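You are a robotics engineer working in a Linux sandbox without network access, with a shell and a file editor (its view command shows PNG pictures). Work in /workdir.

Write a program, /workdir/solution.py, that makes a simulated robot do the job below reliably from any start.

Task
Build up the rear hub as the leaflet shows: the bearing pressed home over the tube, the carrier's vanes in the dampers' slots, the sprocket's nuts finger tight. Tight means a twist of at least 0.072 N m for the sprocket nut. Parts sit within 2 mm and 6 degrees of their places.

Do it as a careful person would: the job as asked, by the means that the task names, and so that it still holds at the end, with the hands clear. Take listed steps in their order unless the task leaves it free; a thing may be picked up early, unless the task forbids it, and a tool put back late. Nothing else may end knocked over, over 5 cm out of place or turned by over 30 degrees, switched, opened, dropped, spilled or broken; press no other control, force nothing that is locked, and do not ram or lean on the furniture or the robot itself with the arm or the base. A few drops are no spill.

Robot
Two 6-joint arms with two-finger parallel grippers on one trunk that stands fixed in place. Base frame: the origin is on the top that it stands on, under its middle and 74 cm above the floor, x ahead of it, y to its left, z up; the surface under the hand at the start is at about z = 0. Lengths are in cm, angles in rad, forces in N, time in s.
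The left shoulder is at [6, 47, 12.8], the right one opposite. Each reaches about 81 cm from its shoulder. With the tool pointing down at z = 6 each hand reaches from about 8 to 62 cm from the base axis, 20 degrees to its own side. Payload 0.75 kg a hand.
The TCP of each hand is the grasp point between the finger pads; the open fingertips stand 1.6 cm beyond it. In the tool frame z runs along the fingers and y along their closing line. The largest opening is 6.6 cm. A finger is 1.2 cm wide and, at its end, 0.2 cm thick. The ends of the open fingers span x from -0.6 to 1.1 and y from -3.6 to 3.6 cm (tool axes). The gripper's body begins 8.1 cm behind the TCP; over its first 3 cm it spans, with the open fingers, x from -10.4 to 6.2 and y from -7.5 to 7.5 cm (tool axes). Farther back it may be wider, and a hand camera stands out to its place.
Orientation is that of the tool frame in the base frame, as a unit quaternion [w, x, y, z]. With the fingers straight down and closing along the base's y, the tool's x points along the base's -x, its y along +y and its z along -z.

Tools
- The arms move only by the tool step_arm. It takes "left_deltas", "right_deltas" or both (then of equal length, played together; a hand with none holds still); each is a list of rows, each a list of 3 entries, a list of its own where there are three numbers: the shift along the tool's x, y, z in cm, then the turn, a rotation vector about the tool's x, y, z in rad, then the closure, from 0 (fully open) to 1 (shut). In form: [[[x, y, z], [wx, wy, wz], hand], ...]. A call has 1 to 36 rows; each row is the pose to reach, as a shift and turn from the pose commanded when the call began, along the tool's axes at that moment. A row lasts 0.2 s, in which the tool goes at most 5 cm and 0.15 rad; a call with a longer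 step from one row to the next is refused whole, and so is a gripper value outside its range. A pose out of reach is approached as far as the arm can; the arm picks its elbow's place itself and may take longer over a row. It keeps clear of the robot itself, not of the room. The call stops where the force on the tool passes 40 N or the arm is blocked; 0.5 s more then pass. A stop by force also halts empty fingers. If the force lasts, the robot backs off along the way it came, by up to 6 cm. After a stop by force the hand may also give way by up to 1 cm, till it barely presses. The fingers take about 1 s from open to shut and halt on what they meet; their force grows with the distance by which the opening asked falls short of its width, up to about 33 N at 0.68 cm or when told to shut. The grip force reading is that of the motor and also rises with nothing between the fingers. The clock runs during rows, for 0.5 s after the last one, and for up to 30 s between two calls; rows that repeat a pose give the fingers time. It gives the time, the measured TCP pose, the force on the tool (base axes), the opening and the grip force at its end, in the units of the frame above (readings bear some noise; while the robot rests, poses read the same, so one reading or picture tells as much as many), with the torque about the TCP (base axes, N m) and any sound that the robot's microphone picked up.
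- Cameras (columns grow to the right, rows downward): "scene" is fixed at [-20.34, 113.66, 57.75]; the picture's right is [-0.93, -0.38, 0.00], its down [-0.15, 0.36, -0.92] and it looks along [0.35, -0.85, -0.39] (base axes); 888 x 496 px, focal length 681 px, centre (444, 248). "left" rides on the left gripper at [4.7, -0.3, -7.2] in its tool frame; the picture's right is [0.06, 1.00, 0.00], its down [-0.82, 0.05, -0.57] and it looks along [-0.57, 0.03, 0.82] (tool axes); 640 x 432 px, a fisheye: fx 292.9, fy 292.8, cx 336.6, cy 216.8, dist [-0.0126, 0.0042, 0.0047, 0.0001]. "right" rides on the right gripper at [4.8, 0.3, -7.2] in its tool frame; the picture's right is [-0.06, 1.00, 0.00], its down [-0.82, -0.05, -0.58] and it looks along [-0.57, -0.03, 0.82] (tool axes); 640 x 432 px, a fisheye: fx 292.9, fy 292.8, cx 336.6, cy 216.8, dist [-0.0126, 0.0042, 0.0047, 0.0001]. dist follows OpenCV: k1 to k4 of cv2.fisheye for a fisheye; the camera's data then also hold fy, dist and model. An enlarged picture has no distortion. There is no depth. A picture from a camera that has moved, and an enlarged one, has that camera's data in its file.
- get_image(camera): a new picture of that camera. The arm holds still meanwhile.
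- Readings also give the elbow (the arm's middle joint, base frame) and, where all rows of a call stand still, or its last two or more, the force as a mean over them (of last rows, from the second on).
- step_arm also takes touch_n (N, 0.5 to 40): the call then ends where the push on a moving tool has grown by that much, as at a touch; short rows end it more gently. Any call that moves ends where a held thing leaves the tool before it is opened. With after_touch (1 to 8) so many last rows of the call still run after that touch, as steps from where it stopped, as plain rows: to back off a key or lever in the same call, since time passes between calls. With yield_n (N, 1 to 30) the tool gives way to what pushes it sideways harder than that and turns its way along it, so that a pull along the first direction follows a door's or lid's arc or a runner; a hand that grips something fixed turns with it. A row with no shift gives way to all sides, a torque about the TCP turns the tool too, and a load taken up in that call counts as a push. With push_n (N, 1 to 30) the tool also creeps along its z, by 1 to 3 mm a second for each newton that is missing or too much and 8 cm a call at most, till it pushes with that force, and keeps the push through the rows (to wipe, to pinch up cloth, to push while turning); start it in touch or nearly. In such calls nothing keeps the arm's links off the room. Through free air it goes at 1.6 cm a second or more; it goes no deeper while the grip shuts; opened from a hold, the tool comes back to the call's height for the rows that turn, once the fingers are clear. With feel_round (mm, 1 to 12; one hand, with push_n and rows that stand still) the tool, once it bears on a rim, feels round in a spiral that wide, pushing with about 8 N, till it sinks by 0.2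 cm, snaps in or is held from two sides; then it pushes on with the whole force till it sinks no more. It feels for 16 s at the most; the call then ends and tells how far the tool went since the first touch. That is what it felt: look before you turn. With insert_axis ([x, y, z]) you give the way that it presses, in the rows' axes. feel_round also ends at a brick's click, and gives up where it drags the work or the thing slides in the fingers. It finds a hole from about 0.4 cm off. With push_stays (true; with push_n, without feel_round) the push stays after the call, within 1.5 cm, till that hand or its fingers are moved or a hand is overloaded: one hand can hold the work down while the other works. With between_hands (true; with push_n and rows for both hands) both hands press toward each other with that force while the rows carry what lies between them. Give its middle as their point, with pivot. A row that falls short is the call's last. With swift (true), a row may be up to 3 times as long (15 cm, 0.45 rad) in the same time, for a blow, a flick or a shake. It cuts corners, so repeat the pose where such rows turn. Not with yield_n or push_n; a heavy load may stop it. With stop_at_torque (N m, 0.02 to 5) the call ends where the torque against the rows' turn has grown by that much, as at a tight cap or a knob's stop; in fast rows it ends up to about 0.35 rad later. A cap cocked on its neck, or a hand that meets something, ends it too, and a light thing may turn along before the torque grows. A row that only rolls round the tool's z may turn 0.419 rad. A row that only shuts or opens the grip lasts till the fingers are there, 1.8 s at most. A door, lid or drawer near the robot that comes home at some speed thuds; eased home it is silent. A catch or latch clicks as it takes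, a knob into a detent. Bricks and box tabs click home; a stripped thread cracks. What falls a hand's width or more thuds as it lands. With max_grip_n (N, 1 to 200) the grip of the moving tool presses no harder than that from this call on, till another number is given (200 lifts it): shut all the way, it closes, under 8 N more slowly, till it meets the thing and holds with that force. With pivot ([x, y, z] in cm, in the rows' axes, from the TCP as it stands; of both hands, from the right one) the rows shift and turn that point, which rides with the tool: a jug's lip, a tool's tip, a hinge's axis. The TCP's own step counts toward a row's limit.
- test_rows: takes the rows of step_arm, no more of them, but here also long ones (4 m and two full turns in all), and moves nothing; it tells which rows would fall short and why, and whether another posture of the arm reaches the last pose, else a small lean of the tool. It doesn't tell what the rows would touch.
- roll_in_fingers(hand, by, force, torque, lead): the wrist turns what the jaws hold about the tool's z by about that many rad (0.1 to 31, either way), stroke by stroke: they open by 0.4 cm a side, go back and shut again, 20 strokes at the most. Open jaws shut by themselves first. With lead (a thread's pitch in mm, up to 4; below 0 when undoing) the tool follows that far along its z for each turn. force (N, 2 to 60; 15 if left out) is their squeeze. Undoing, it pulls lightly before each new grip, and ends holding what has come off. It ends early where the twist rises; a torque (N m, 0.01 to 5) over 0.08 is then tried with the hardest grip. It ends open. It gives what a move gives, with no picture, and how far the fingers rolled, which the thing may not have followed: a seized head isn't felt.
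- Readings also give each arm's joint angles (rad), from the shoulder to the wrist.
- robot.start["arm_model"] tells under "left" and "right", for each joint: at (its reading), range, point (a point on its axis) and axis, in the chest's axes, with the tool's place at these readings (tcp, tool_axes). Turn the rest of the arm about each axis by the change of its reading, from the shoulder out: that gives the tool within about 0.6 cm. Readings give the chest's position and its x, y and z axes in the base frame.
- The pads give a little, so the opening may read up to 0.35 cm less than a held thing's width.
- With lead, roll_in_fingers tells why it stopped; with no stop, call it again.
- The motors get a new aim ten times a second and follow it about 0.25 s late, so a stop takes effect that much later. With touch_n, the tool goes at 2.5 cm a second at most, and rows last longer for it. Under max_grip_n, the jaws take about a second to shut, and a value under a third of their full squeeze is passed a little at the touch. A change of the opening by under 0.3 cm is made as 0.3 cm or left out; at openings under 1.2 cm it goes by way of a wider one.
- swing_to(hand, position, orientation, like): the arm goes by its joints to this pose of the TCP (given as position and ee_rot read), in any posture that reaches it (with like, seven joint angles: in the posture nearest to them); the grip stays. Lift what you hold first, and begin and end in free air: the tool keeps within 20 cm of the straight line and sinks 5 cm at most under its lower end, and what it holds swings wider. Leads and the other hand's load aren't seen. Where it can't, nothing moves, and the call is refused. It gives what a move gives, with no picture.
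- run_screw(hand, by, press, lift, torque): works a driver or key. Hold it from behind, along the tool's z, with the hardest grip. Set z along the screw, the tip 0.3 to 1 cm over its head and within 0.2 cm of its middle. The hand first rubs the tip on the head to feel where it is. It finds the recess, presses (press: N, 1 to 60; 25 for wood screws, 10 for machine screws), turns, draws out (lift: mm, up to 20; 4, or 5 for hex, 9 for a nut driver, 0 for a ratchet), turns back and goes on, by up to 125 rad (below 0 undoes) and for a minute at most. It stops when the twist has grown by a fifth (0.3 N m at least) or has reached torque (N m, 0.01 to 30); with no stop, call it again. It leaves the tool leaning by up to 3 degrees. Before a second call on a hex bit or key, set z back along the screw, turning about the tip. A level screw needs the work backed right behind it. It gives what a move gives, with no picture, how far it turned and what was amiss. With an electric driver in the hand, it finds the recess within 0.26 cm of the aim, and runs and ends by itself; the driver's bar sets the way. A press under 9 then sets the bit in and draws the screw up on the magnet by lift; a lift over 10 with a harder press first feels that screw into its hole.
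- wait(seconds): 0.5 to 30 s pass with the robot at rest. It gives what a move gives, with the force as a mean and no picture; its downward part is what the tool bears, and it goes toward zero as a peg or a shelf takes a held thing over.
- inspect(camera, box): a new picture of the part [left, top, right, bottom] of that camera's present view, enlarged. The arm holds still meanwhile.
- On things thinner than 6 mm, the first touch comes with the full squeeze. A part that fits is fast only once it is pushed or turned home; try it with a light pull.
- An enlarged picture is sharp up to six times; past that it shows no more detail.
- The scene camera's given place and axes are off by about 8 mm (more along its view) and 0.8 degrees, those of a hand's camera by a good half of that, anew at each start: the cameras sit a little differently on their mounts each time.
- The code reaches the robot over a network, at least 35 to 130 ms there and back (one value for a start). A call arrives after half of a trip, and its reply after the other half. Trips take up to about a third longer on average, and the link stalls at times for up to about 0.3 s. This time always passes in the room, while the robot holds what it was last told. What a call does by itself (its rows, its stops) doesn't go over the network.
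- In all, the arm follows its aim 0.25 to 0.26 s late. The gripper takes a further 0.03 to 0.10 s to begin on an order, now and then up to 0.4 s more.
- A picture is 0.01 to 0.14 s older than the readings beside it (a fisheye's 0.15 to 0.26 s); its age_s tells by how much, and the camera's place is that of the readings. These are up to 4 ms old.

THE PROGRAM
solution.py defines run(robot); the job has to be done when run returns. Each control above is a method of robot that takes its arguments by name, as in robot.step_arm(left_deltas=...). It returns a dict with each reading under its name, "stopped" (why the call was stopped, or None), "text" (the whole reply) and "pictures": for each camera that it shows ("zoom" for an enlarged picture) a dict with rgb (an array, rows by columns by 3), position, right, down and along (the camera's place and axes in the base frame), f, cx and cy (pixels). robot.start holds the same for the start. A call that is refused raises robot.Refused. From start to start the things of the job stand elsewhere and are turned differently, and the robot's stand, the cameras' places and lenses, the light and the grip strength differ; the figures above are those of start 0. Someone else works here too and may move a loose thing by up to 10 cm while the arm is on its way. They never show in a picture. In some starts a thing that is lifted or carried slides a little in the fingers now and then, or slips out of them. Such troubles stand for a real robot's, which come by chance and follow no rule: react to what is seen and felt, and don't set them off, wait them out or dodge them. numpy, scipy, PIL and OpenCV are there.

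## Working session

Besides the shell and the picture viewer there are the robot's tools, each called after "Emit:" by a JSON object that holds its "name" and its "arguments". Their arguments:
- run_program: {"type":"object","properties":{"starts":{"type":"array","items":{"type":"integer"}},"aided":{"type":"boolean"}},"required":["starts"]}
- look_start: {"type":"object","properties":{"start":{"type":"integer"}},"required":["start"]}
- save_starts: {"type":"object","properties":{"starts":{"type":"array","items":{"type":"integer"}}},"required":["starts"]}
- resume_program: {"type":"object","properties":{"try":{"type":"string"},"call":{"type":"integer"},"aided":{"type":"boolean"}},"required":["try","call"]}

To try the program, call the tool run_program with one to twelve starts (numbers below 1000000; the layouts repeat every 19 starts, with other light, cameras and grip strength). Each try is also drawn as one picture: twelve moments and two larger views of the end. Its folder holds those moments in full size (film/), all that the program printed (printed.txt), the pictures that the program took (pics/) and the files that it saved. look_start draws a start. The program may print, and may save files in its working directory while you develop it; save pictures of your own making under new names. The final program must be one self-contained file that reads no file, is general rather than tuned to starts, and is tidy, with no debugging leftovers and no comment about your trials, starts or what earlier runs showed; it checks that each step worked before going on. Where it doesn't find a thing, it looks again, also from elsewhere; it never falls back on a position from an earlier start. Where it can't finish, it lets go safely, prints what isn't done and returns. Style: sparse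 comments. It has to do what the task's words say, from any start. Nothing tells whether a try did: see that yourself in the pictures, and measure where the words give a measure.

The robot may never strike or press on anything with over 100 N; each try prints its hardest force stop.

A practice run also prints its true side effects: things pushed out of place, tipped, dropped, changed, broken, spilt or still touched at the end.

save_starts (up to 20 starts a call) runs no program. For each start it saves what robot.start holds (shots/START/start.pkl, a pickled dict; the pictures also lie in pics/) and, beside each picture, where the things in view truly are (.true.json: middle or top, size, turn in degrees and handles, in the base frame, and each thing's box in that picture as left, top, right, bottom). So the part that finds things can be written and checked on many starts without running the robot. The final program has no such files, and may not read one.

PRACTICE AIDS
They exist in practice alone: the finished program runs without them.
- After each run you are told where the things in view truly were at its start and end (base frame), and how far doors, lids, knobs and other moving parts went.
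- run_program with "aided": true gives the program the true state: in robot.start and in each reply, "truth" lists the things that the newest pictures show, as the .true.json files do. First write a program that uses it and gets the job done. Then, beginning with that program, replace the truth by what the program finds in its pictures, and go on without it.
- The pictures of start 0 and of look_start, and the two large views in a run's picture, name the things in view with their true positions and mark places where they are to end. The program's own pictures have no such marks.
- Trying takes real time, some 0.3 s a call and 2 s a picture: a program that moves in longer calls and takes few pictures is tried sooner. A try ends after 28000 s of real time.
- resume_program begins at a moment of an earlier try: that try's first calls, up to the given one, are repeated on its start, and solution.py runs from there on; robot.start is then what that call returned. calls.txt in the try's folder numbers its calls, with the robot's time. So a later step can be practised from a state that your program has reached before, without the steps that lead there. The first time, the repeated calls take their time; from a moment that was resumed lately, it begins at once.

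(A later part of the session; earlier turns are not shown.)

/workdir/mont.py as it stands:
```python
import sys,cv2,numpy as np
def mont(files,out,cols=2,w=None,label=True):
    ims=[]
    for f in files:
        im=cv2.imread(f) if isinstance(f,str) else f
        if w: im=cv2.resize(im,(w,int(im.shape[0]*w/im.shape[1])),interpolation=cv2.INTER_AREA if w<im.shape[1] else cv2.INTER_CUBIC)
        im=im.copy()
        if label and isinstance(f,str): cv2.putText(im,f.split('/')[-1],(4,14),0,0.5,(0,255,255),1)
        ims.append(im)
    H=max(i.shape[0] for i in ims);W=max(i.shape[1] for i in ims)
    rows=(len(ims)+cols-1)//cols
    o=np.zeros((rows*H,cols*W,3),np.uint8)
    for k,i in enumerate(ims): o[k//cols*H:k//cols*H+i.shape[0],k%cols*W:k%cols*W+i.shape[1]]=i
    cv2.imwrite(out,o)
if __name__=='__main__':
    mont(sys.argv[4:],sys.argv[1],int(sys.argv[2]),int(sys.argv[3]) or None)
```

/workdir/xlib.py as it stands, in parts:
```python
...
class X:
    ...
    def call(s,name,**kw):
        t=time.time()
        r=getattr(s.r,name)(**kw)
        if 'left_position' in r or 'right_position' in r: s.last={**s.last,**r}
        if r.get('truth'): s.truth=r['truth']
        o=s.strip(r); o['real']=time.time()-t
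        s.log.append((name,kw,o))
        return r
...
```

View /workdir/tmp/a.png

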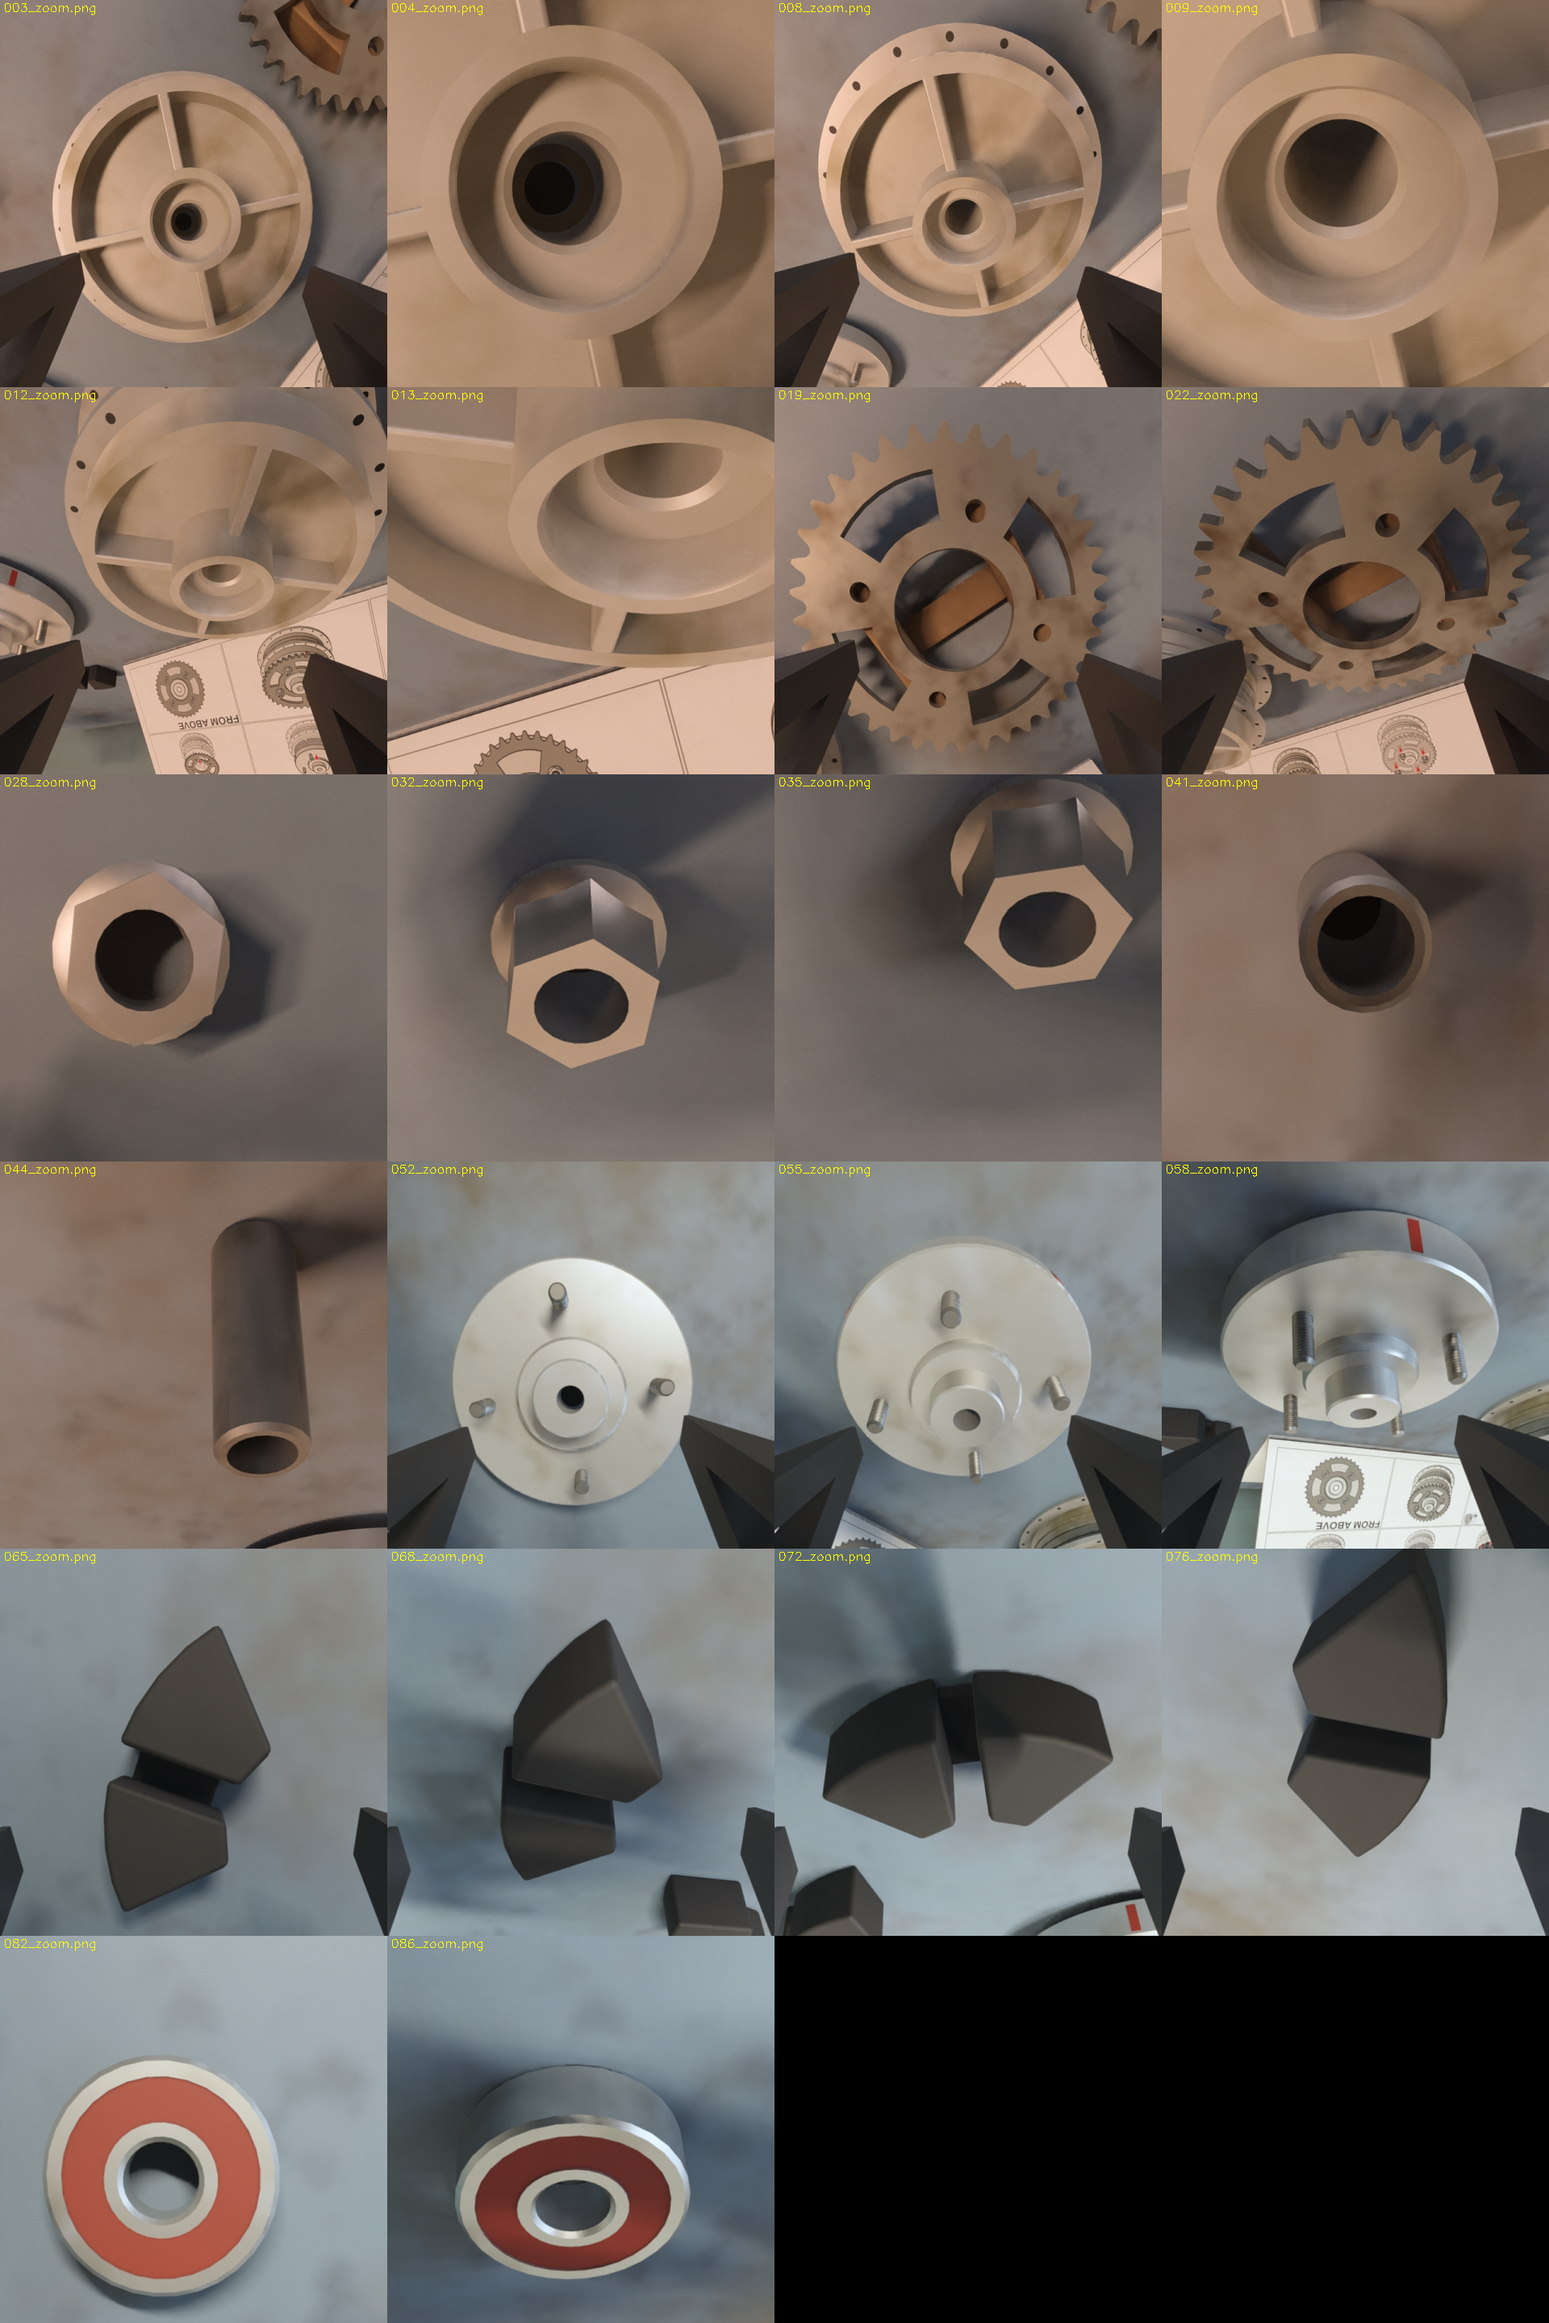

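```bash
cd /workdir; cat > meas.py <<'EOF'
import numpy as np, cv2, json, pickle
from scipy.spatial.transform import Rotation as Rot
from scipy.optimize import least_squares
from mont import mont
def rv(v): return Rot.from_rotvec(v).as_matrix()
def vr(R): return Rot.from_matrix(R).as_rotvec()
def mk(R=np.eye(3),p=(0,0,0)):
    T=np.eye(4);T[:3,:3]=R;T[:3,3]=p;return T
def at(x,y,z,yaw=0): return mk(rv([0,0,yaw]),(x,y,z))
inv=np.linalg.inv
def ap(T,P): return np.asarray(P)@T[:3,:3].T+T[:3,3]
def loadpic(f):
    d=json.load(open(f.replace('.png','.json'))); d['rgb']=cv2.imread(f)[:,:,::-1].copy(); return d
class V:
    def __init__(s,f):
        d=loadpic(f); s.name=f; s.rgb=d['rgb']; s.f,s.cx,s.cy=d['f'],d['cx'],d['cy']
        U,_,W=np.linalg.svd(np.array([d['right'],d['down'],d['along']]).T)
        s.T=mk(U@W,d['position']); s.F=cv2.GaussianBlur(np.sqrt(s.rgb.astype(np.float32))*16,(0,0),0.9)
    def pix(s,P): return P[...,:2]/P[...,2:]*s.f+[s.cx-0.5,s.cy-0.5]
    def rect(s,C,z,half,n=800):
        g=(np.arange(n)-n/2)/n*2*half
        X,Y=np.meshgrid(g,-g); P=np.stack([X,Y,0*X+z],-1)
        uv=s.pix(ap(C,P)).astype(np.float32)
        im=cv2.remap(s.rgb,uv[...,0],uv[...,1],cv2.INTER_CUBIC)[:,:,::-1].copy()
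        for k in range(-int(half),int(half)+1):
            q=int(round(n/2+k*n/2/half))
            for j in range(-int(half),int(half)+1):
                r=int(round(n/2-j*n/2/half)); cv2.drawMarker(im,(q,r),(0,255,0) if k or j else (0,0,255),0,5)
        return im
def circ(r,z,n=60,c=(0,0),a0=0,a1=2*np.pi):
    a=a0+(np.arange(n)+.5)/n*(a1-a0)
    return np.c_[c[0]+r*np.cos(a),c[1]+r*np.sin(a),0*a+z],np.c_[-np.sin(a),np.cos(a),0*a]
def seg(a,b,n=8):
    a,b=np.array(a,float),np.array(b,float); t=(np.arange(n)+.5)/n
    return a+t[:,None]*(b-a),np.tile((b-a)/np.linalg.norm(b-a),(n,1))
def spin(es,k,a0=0): return [(P@rv([0,0,a0+2*np.pi*i/k]).T,T@rv([0,0,a0+2*np.pi*i/k]).T) for i in range(k) for P,T in es]
def cat(es): return np.vstack([e[0] for e in es]),np.vstack([e[1] for e in es])
def visible(P,eye,top,tol=0.06):
    d=eye-P; d/=np.linalg.norm(d,axis=1)[:,None]
    t=np.r_[np.arange(0.12,1,0.04),np.arange(1,9,0.12)]
    Q=P[:,None]+d[:,None]*t[:,None]
    h=np.min([top(Q[...,0]+a,Q[...,1]+b) for a,b in((tol,0),(-tol,0),(0,tol),(0,-tol))],0)
    return (Q[...,2]>h-tol).all(1)
def search(v,C,P,T,rng):
    uv=v.pix(ap(C,P)); t=v.pix(ap(C,P+T*0.01))-uv; t/=np.linalg.norm(t,axis=1)[:,None]+1e-9; n=np.c_[-t[:,1],t[:,0]]
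    K=int(rng*2+2); k=np.arange(-K,K+1)*1.0
    pr=0
    for o in(-1.5,0,1.5):
        q=(uv[:,None]+n[:,None]*k[:,None]+t[:,None]*o).astype(np.float32)
        pr=pr+cv2.remap(v.F,q[...,0],q[...,1],cv2.INTER_LINEAR,borderMode=cv2.BORDER_REPLICATE)/3
    g=np.linalg.norm(pr[:,2:]-pr[:,:-2],axis=2); k=k[1:-1]
    pk=(g[:,1:-1]>=g[:,2:])&(g[:,1:-1]>g[:,:-2])
    sc=np.minimum(g[:,1:-1],25)**.7*pk*np.exp(-k[1:-1]**2/2/rng**2)
    j=sc.argmax(1)+1; i=np.arange(len(j)); a,b,c=g[i,j-1],g[i,j],g[i,j+1]
    off=k[j]+0.5*(a-c)/np.minimum(a-2*b+c,-1e-6)
    ins=(uv>3).all(1)&(uv<636).all(1)
    w=np.clip((b-2.5)/10,0,1)*ins*(sc.max(1)>0)
    return uv+n*off[:,None],n,w
def bundle(views,Cs,model,par,free,sched=(12,8,5,3,2,2),prior=0):
    par=dict(par); Cs=list(Cs)
    for rng in sched:
        obs=[]
        for v,C in zip(views,Cs):
            eye=inv(C)[:3,3]; P,T,top=model(par,eye); m=visible(P,eye,top)
            q,n,w=search(v,C,P,T,rng); m&=w>0; obs.append((m,q[m],n[m],np.sqrt(w[m]),eye))
        def upd(x):
            return {**par,**{k:par[k]+x[i] for i,k in enumerate(free)}},[C@mk(rv(x[len(free)+6*i:][:3]),x[len(free)+6*i:][3:6]) for i,C in enumerate(Cs)]
        def res(x):
            p,cs=upd(x); r=[]
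            for v,C,(m,q,n,w,eye) in zip(views,cs,obs):
                r.append(((v.pix(ap(C,model(p,eye)[0][m]))-q)*n).sum(1)*w)
            return np.r_[np.concatenate(r),x[:len(free)]*1.0,x[len(free):]*np.tile([prior+1,prior+1,1,.1,.1,.1],len(Cs))]
        o=least_squares(res,np.zeros(len(free)+6*len(views)),loss='cauchy',f_scale=max(0.4,rng/4),max_nfev=12,x_scale='jac')
        par,Cs=upd(o.x)
    print('med res',np.median(abs(o.fun)).round(3),{k:round(float(par[k]),3) for k in free})
    return par,Cs
def draw(v,C,model,par):
    eye=inv(C)[:3,3]; P,T,top=model(par,eye); m=visible(P,eye,top); im=v.rgb[:,:,::-1].copy()
    for u in v.pix(ap(C,P[m])): 
        if abs(u).max()<2000: cv2.circle(im,(int(round(u[0])),int(round(u[1]))),1,(0,255,0),-1)
    return im
def coarse(v,C,model,par,rng=120,scales=(0.94,1,1.06)):
    s=4; F=cv2.resize(v.F,None,fx=1/s,fy=1/s,interpolation=cv2.INTER_AREA)
    gx,gy=cv2.Sobel(F,-1,1,0)/8,cv2.Sobel(F,-1,0,1)/8; R=rng//s; pad=R+2
    M=[np.pad(cv2.GaussianBlur(np.minimum(np.linalg.norm(gx*np.cos(a)+gy*np.sin(a),axis=2),10),(0,0),.7),pad) for a in np.arange(8)*np.pi/8]
    M=M-np.mean(M,0)*.8
    best=(-1e9,)
    for sc in scales:
        C1=C.copy(); C1[:3,3]*=sc
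        eye=inv(C1)[:3,3]; P,T,top=model(par,eye); m=visible(P,eye,top); P,T=P[m],T[m]
        uv=v.pix(ap(C1,P)); t=v.pix(ap(C1,P+T*0.01))-uv; b=np.round(np.arctan2(t[:,0],-t[:,1])/np.pi*8).astype(int)%8
        S=np.zeros((2*R+1,2*R+1))
        for (x,y),k in zip(np.round(uv/s-.4).astype(int),b):
            if 0<=x<160 and 0<=y<160: S+=M[k][y+2:y+2*R+3,x+2:x+2*R+3]
        j,i=np.unravel_index(S.argmax(),S.shape)
        if S.max()>best[0]: best=(S.max(),C1,(i-R)*s,(j-R)*s,P.mean(0))
    _,C1,dx,dy,c=best; z=ap(C1,c)[2]
    return mk(p=(dx*z/v.f,dy*z/v.f,0))@C1
EOF
cat > m1.py <<'EOF'
from meas import *
R='runs/005_start1/pics/%03d_zoom.png'
ims=[]
for k,W,z,half in [(3,at(29.2,9,0,np.radians(-88)),6.8,8),(19,at(29.5,26,0,np.radians(-90)),2.8,8),(52,at(27.7,-12.7,0,np.radians(-77)),2.2,8),(65,at(35.6,-28.7,0,np.radians(-87)),2.4,5)]:
    v=V(R%k); ims.append(v.rect(inv(v.T)@W,z,half))
mont(ims,'tmp/a.png',2)
EOF
python3 m1.py
```

```text
(no output)
```

View /workdir/tmp/a.png

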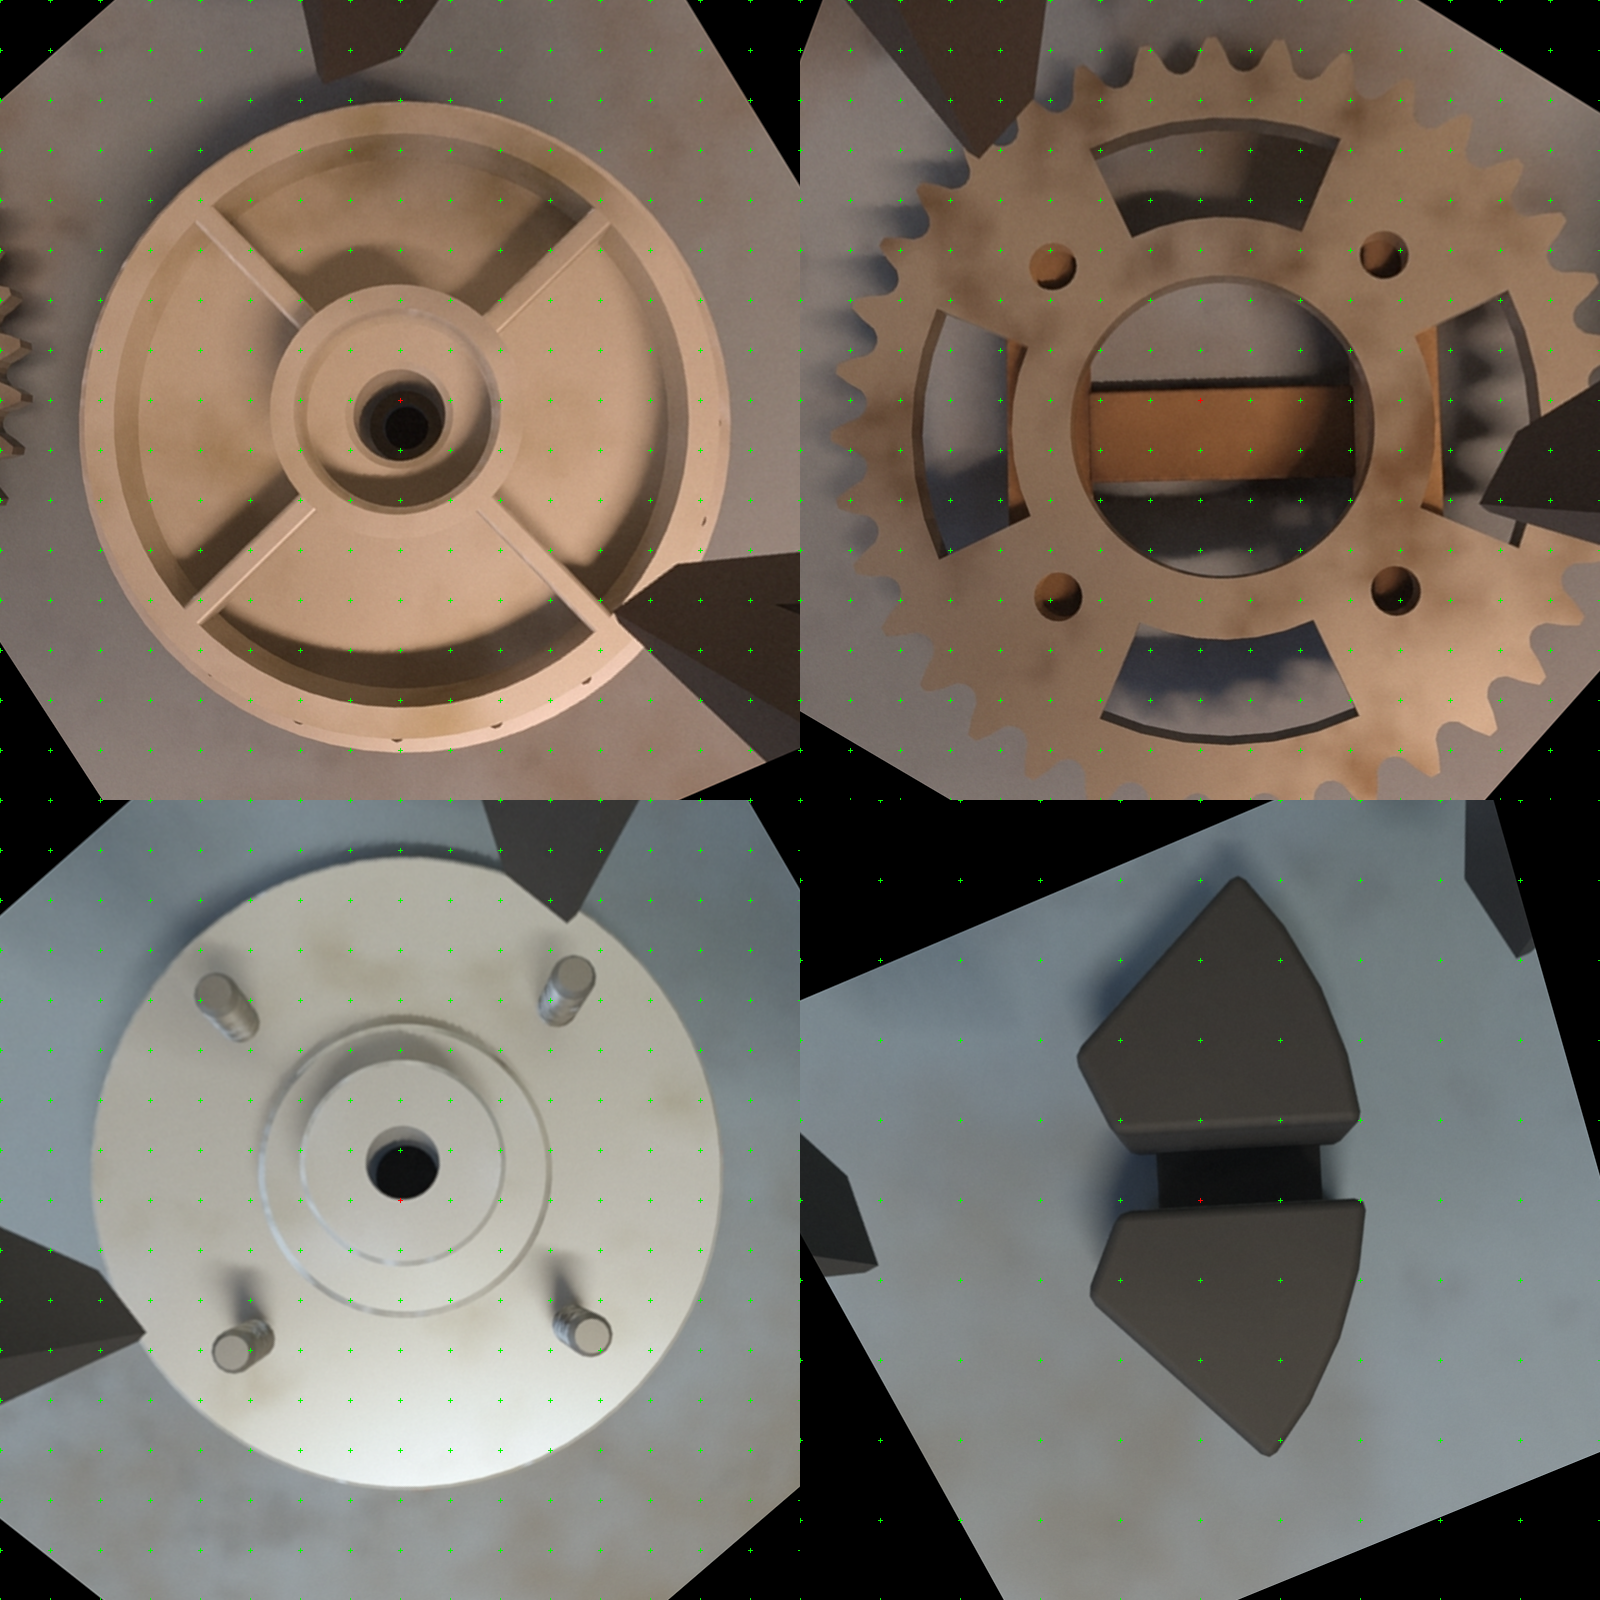

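```bash
cd /workdir; cat > m2.py <<'EOF'
from meas import *
R='runs/005_start1/pics/%03d_zoom.png'; R4='runs/004_start1/pics/%03d_zoom.png'
def hub(p,eye):
    e=[circ(p['ro'],p['zr'],90),circ(p['ri'],p['zr'],90),circ(p['rb'],p['zb'],50),circ(p['rc'],p['zb'],50),circ(p['rbore'],p['zbore'],30),circ(p['rbc'],p['zseat'],30),circ(p['rs'],p['zseat'],40),circ(7.2,p['zf'],90),circ(p['ri'],p['zfl'],60),circ(p['rb'],p['zfl'],30),circ(p['rs'],p['zc'],40)]
    e+=spin([seg((2.6,s*p['t'],p['zrib']),(5.7,s*p['t'],p['zrib']),10) for s in(-1,1)],4,np.pi/4)
    e+=spin([circ(p['hr'],p['zf'],6,(p['hR'],0))],p['nh'],p['ha'])
    def top(x,y):
        r=np.hypot(x,y); rib=np.minimum(abs(x-y),abs(x+y))/1.414<p['t']
        return np.select([r<p['rbore'],r<p['rs'],r<p['rc'],r<p['rb'],(r<p['ri'])&rib,r<p['ri'],r<p['ro'],r<7.2],[1,p['zseat'],p['zc'],p['zb'],p['zrib'],p['zfl'],p['zr'],p['zf']],0)
    return (*cat(e),top)
par=dict(ro=6.5,ri=5.85,zr=6.6,rb=2.45,zb=7.0,rc=2.0,zc=6.8,rbore=0.95,zbore=5.6,rbc=1.1,zseat=5.8,rs=1.86,zf=5.1,zfl=4.2,t=0.2,zrib=6.4,hr=0.15,hR=6.85,nh=18,ha=np.pi/2)
if __name__=='__main__':
    views=[V(R%k) for k in(3,8,12)]+[V(R4%k) for k in(4,13,18,22)]
    W=at(29.2,9,0,np.radians(-88))
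    Cs=[coarse(v,inv(v.T)@W,hub,par,60) for v in views]
    par,Cs=bundle(views,Cs,hub,par,[],(10,6,4))
    fr=['ro','ri','zr','rb','rc','rbore','zbore','zf','zfl','zrib','hR','ha']
    par,Cs=bundle(views,Cs,hub,par,fr,(8,6,4,3))
    views+=[V(R%k) for k in(4,9,13)]; Cs+=Cs[:3]
    par,Cs=bundle(views,Cs,hub,par,fr+['zc','rbc','zseat','rs','t','hr'],(6,4,3,2,2))
    mont([draw(v,C,hub,par) for v,C in zip(views,Cs)][:3]+[draw(v,C,hub,par) for v,C in zip(views,Cs)][7:],'tmp/a.png',3)
    for v,C in zip(views,Cs):
        Tc=W@inv(C); print(v.name[-12:],(Tc[:3,3]-v.T[:3,3]).round(2),np.degrees(vr(Tc[:3,:3]@v.T[:3,:3].T)).round(2))
EOF
time python3 m2.py
```

```text
med res 1.096 {}
med res 0.402 {'ro': 6.413, 'ri': 5.797, 'zr': 5.975, 'rb': 2.408, 'rc': 1.941, 'rbore': 0.936, 'zbore': 5.668, 'zf': 4.411, 'zfl': 4.596, 'zrib': 5.912, 'hR': 6.807, 'ha': 1.572}
med res 0.185 {'ro': 6.4, 'ri': 5.789, 'zr': 5.949, 'rb': 2.399, 'rc': 1.953, 'rbore': 0.943, 'zbore': 5.651, 'zf': 4.361, 'zfl': 4.559, 'zrib': 5.884, 'hR': 6.826, 'ha': 1.57, 'zc': 6.931, 'rbc': 1.097, 'zseat': 5.799, 'rs': 1.879, 't': 0.242, 'hr': 0.158}
003_zoom.png [-0.75 -0.5  -0.78] [ 1.62 -3.58  0.72]
008_zoom.png [-0.2  -0.72 -0.72] [ 1.27 -2.86 -0.39]
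012_zoom.png [-0.12 -1.31 -0.23] [-0.53 -2.08 -1.77]
004_zoom.png [-0.32 -0.66 -0.68] [ 1.42 -3.18  0.64]
013_zoom.png [-0.25 -0.64 -0.9 ] [ 0.67 -3.06  0.44]
018_zoom.png [ 1.95 -0.59 -0.27] [1.96 3.03 0.9 ]
022_zoom.png [-1.09 -1.8  -1.54] [ 1.22 -5.55  1.12]
004_zoom.png [-0.69 -0.48 -0.78] [ 1.5  -3.4   0.58]
009_zoom.png [-0.21 -0.74 -0.71] [ 1.25 -2.87 -0.21]
013_zoom.png [-0.09 -1.3  -0.26] [-0.56 -2.06 -1.81]
real	0m51.443s
user	1m6.346s
sys	0m0.120s
```

View /workdir/tmp/a.png

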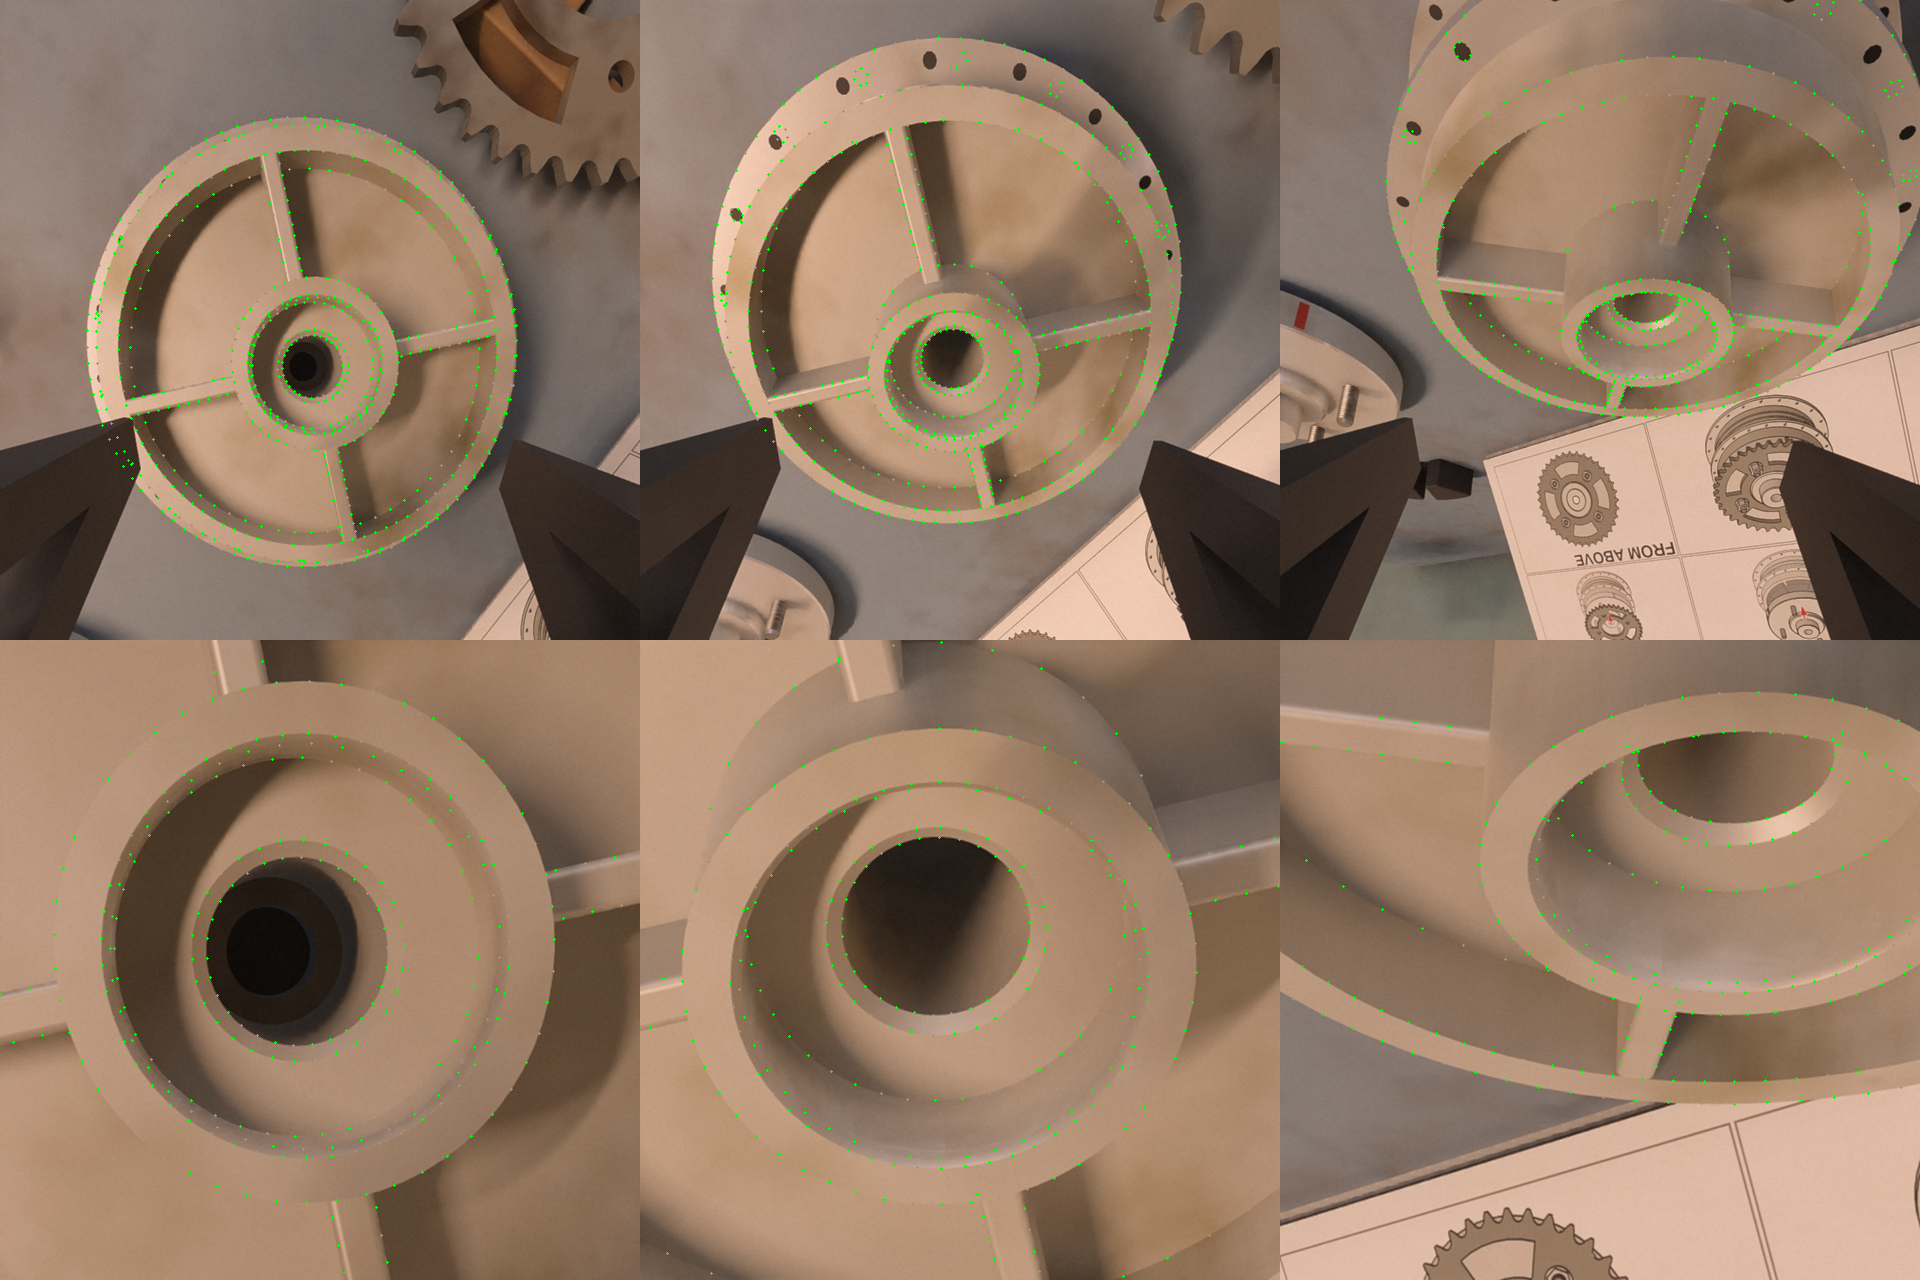

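```bash
cd /workdir; cat > m3.py <<'EOF'
from meas import *
import sys
R='runs/005_start1/pics/%03d_zoom.png'; R4='runs/004_start1/pics/%03d_zoom.png'
def sil(r,z0,z1,eye,c=(0,0),n=8):
    d=eye[:2]-c; D=np.linalg.norm(d); a=np.arctan2(d[1],d[0]); b=np.arccos(min(r/D,1))
    return [seg((c[0]+r*np.cos(a+s*b),c[1]+r*np.sin(a+s*b),z0),(c[0]+r*np.cos(a+s*b),c[1]+r*np.sin(a+s*b),z1),n) for s in(-1,1)]
def spr(p,eye):
    e=[]
    for z in(0.6,p['z0']):
        e+=[circ(p['rc'],z,60)]+spin([circ(p['hr'],z,14,(p['hR'],0))],4,np.pi/4)
        w=p['w'];a,b=p['w0'],p['w1']
        e+=spin([circ(a,z,10,a0=-w,a1=w),circ(b,z,14,a0=-w,a1=w)]+[seg((a*np.cos(w),s*a*np.sin(w),z),(b*np.cos(w),s*b*np.sin(w),z),6) for s in(-1,1)],4)
    e+=spin([seg((p['t0'],s*p['u0'],.6),(p['t1'],s*p['u1'],.6),2) for s in(-1,1)]+[seg((p['tr'],-.05,.6),(p['tr'],.05,.6),1)],36)
    e+=spin([seg((p['tb'],-.05,.6),(p['tb'],.05,.6),1)],36,np.pi/36)
    def top(x,y):
        r=np.hypot(x,y); a=abs((np.arctan2(y,x)+np.pi/4)%(np.pi/2)-np.pi/4)
        return np.where((r<p['rc'])|(r>7)|((a<p['w'])&(r>p['w0'])&(r<p['w1']))|(np.hypot(abs(x)-p['hR']*.7071,abs(y)-p['hR']*.7071)<p['hr']),-5,.6)
    return (*cat(e),top)
def car(p,eye):
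    q=p['sR']*.7071; cs=[(a*q,b*q) for a in(-1,1) for b in(-1,1)]
    e=[circ(6.4,p['zp']-.08,90),circ(6.4,p['z0'],90),circ(p['r1'],p['z1'],50),circ(p['r1b'],p['zp'],50),circ(p['r2'],4.6,40),circ(p['r2b'],p['z1'],40),circ(p['rh'],4.6,24)]
    e+=sil(p['r2b'],p['z1'],4.5,eye)
    for c in cs: e+=[circ(p['st'],p['zs'],12,c),circ(p['sr'],p['zp'],12,c)]+sil(p['sr'],p['zp'],p['zs']-.1,eye,c)
    def top(x,y):
        r=np.hypot(x,y); s=np.hypot(abs(x)-q,abs(y)-q)
        return np.select([r<p['rh'],r<p['r2b'],r<p['r1b'],s<p['sr'],r<6.4],[0,4.6,p['z1'],p['zs'],p['zp']],0)
    return (*cat(e),top)
def dam(p,eye):
    pts=np.array([[p['x%d'%i],p['y%d'%i]] for i in range(6)]); e=[]
    for s in(-1,1):
        Q=pts*[1,s]
        for a,b in zip(Q,np.roll(Q,-1,0)):
            a1,b1=a+(b-a)*.1,b+(a-b)*.1
            e+=[seg((*a1,z),(*b1,z),6) for z in(p['zt'],0.05)]
    cont=pts.astype(np.float32)
    def top(x,y):
        y=abs(y); ins=np.ones(x.shape,bool)
        for a,b in zip(pts,np.roll(pts,-1,0)): ins&=(b[0]-a[0])*(y-a[1])-(b[1]-a[1])*(x-a[0])>0
        return np.where(ins,2.35,0)
    return (*cat(e),top)
def bea(p,eye):
    e=[circ(p['a'],1.2,50),circ(p['b'],1.2,40),circ(1.85,p['zc'],50),circ(1.85,p['z0'],50),circ(p['d'],p['zc'],30),circ(p['e'],1.2,30)]+sil(1.85,.1,1.1,eye)
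    return (*cat(e),lambda x,y:np.where((np.hypot(x,y)<1.85)&(np.hypot(x,y)>p['d']),1.15,0))
def nut(p,eye):
    a=p['af']; b=a*np.tan(np.pi/6)
    e=[circ(p['rh'],1.05,30),circ(p['rf'],p['zf'],40)]+spin([seg((a,-b*.9,1.05),(a,b*.9,1.05),6),seg((a,b,.3),(a,b,1.0),4)],6,p['a0'])
    def top(x,y):
        r=np.hypot(x,y); t=(np.arctan2(y,x)-p['a0']+np.pi/6)%(np.pi/3)-np.pi/6
        return np.select([r<p['rh'],r*np.cos(t)<a,r<p['rf']],[0,1.05,.1],0)
    return (*cat(e),top)
def tub(p,eye):
    e=[circ(p['ri'],4.8,30),circ(p['rt'],4.8,30),circ(p['ro'],p['zc'],30),circ(p['ro'],p['z0'],30)]+sil(p['ro'],.2,4.6,eye,n=20)
    return (*cat(e),lambda x,y:np.where((np.hypot(x,y)<p['ro'])&(np.hypot(x,y)>p['ri']),4.7,0))
J={'spr':(spr,dict(z0=0,rc=2.92,hr=.46,hR=4.5,w=.40,w0=4.05,w1=6.0,t0=7.0,t1=7.45,u0=.3,u1=.12,tr=7.55,tb=6.85),[R%19,R%22,R4%27],at(29.5,26,2.2,np.radians(-90)),['tr'],60),
'car':(car,dict(zp=2.2,z0=.6,r1=2.75,r1b=2.85,z1=2.9,r2=1.72,r2b=1.8,rh=.6,sR=4.5,st=.33,sr=.4,zs=4.4),[R%52,R%55,R%58,R4%36,R4%40],at(27.7,-12.7,0,np.radians(-77)),[],100),
'dam':(dam,dict(x0=-1.35,y0=.4,x1=1.6,y1=.4,x2=1.42,y2=1.5,x3=.9,y3=2.7,x4=0.1,y4=3.65,x5=-1.85,y5=1.45,zt=2.33),[R%k for k in(65,68,72,76)],at(35.6,-28.7,0,np.radians(-87)),['x0'],160),
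'bea':(bea,dict(a=1.55,b=.88,zc=1.13,z0=.07,d=.6,e=.68),[R%82,R%86,R4%49],at(19.6,-34.3,0,0),[],160),
'nut':(nut,dict(af=.65,rh=.41,rf=.85,zf=.05,a0=0),[R%28,R%32,R%35],at(19.9,36.7,0,np.radians(-11)),['a0'],300),
'tub':(tub,dict(ri=.62,rt=.74,ro=.84,zc=4.7,z0=.1),[R%41,R%44],at(15.8,1.5,0,0),['z0'],200)}
out=[]
for n in sys.argv[1:]:
    m,par,fs,W,fix,rng=J[n]; views=[V(f) for f in fs]
    if n=='nut': par['a0']=np.pi/6
    Cs=[coarse(v,inv(v.T)@W,m,par,rng,(.9,.95,1,1.05,1.1)) for v in views]
    pr=5 if n in('nut','tub') else 0
    par,Cs=bundle(views,Cs,m,par,[],(12,6,4),pr)
    par,Cs=bundle(views,Cs,m,par,[k for k in par if k not in fix],(8,6,4,3,2),pr)
    out+=[draw(v,C,m,par) for v,C in zip(views,Cs)][:3]
    for v,C in zip(views,Cs):
        Tc=W@inv(C); print(v.name[-12:],(Tc[:3,3]-v.T[:3,3]).round(2),np.degrees(vr(Tc[:3,:3]@v.T[:3,:3].T)).round(2))
mont(out,'tmp/a.png',3)
EOF
export OMP_NUM_THREADS=1; time python3 m3.py spr car dam
```

```text
med res 0.837 {}
med res 0.113 {'z0': 0.013, 'rc': 2.879, 'hr': 0.452, 'hR': 4.48, 'w': 0.417, 'w0': 4.011, 'w1': 5.954, 't0': 7.18, 't1': 7.588, 'u0': 0.289, 'u1': 0.074, 'tb': 6.876}
019_zoom.png [-0.17 -0.29 -0.87] [ 2.54 -2.63 -1.38]
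022_zoom.png [ 0.37 -0.68 -0.56] [ 1.2  -2.08 -2.01]
027_zoom.png [-0.17 -0.31 -0.72] [ 2.48 -3.12 -0.72]
med res 0.57 {}
med res 0.214 {'zp': 2.27, 'z0': 0.61, 'r1': 2.713, 'r1b': 2.844, 'z1': 3.076, 'r2': 1.701, 'r2b': 1.796, 'rh': 0.628, 'sR': 4.507, 'st': 0.289, 'sr': 0.389, 'zs': 4.381}
052_zoom.png [-0.42  0.08  0.29] [-0.15  0.58 -2.69]
055_zoom.png [-0.44  0.13 -0.12] [ 0.54  1.23 -3.12]
058_zoom.png [-0.05  0.48 -0.17] [ 1.68  1.29 -3.51]
036_zoom.png [-0.38 -0.03  0.25] [-0.18  0.6  -2.59]
040_zoom.png [-0.43  0.31 -0.12] [ 0.96  1.84 -3.23]
med res 0.812 {}
med res 0.223 {'y0': 0.455, 'x1': 1.659, 'y1': 0.456, 'x2': 1.471, 'y2': 1.516, 'x3': 0.939, 'y3': 2.711, 'x4': 0.293, 'y4': 3.566, 'x5': -1.788, 'y5': 1.457, 'zt': 2.167}
065_zoom.png [-0.34  1.84 -0.92] [-6.75 -0.05 -3.5 ]
068_zoom.png [ 0.18  0.8  -0.72] [ 0.61  1.17 -3.58]
072_zoom.png [-0.3   0.71 -0.84] [ 0.26  1.35 -3.19]
076_zoom.png [ 0.42 -0.26 -0.96] [ 0.43  2.36 -3.08]
real	0m24.056s
user	0m23.954s
sys	0m0.072s
```

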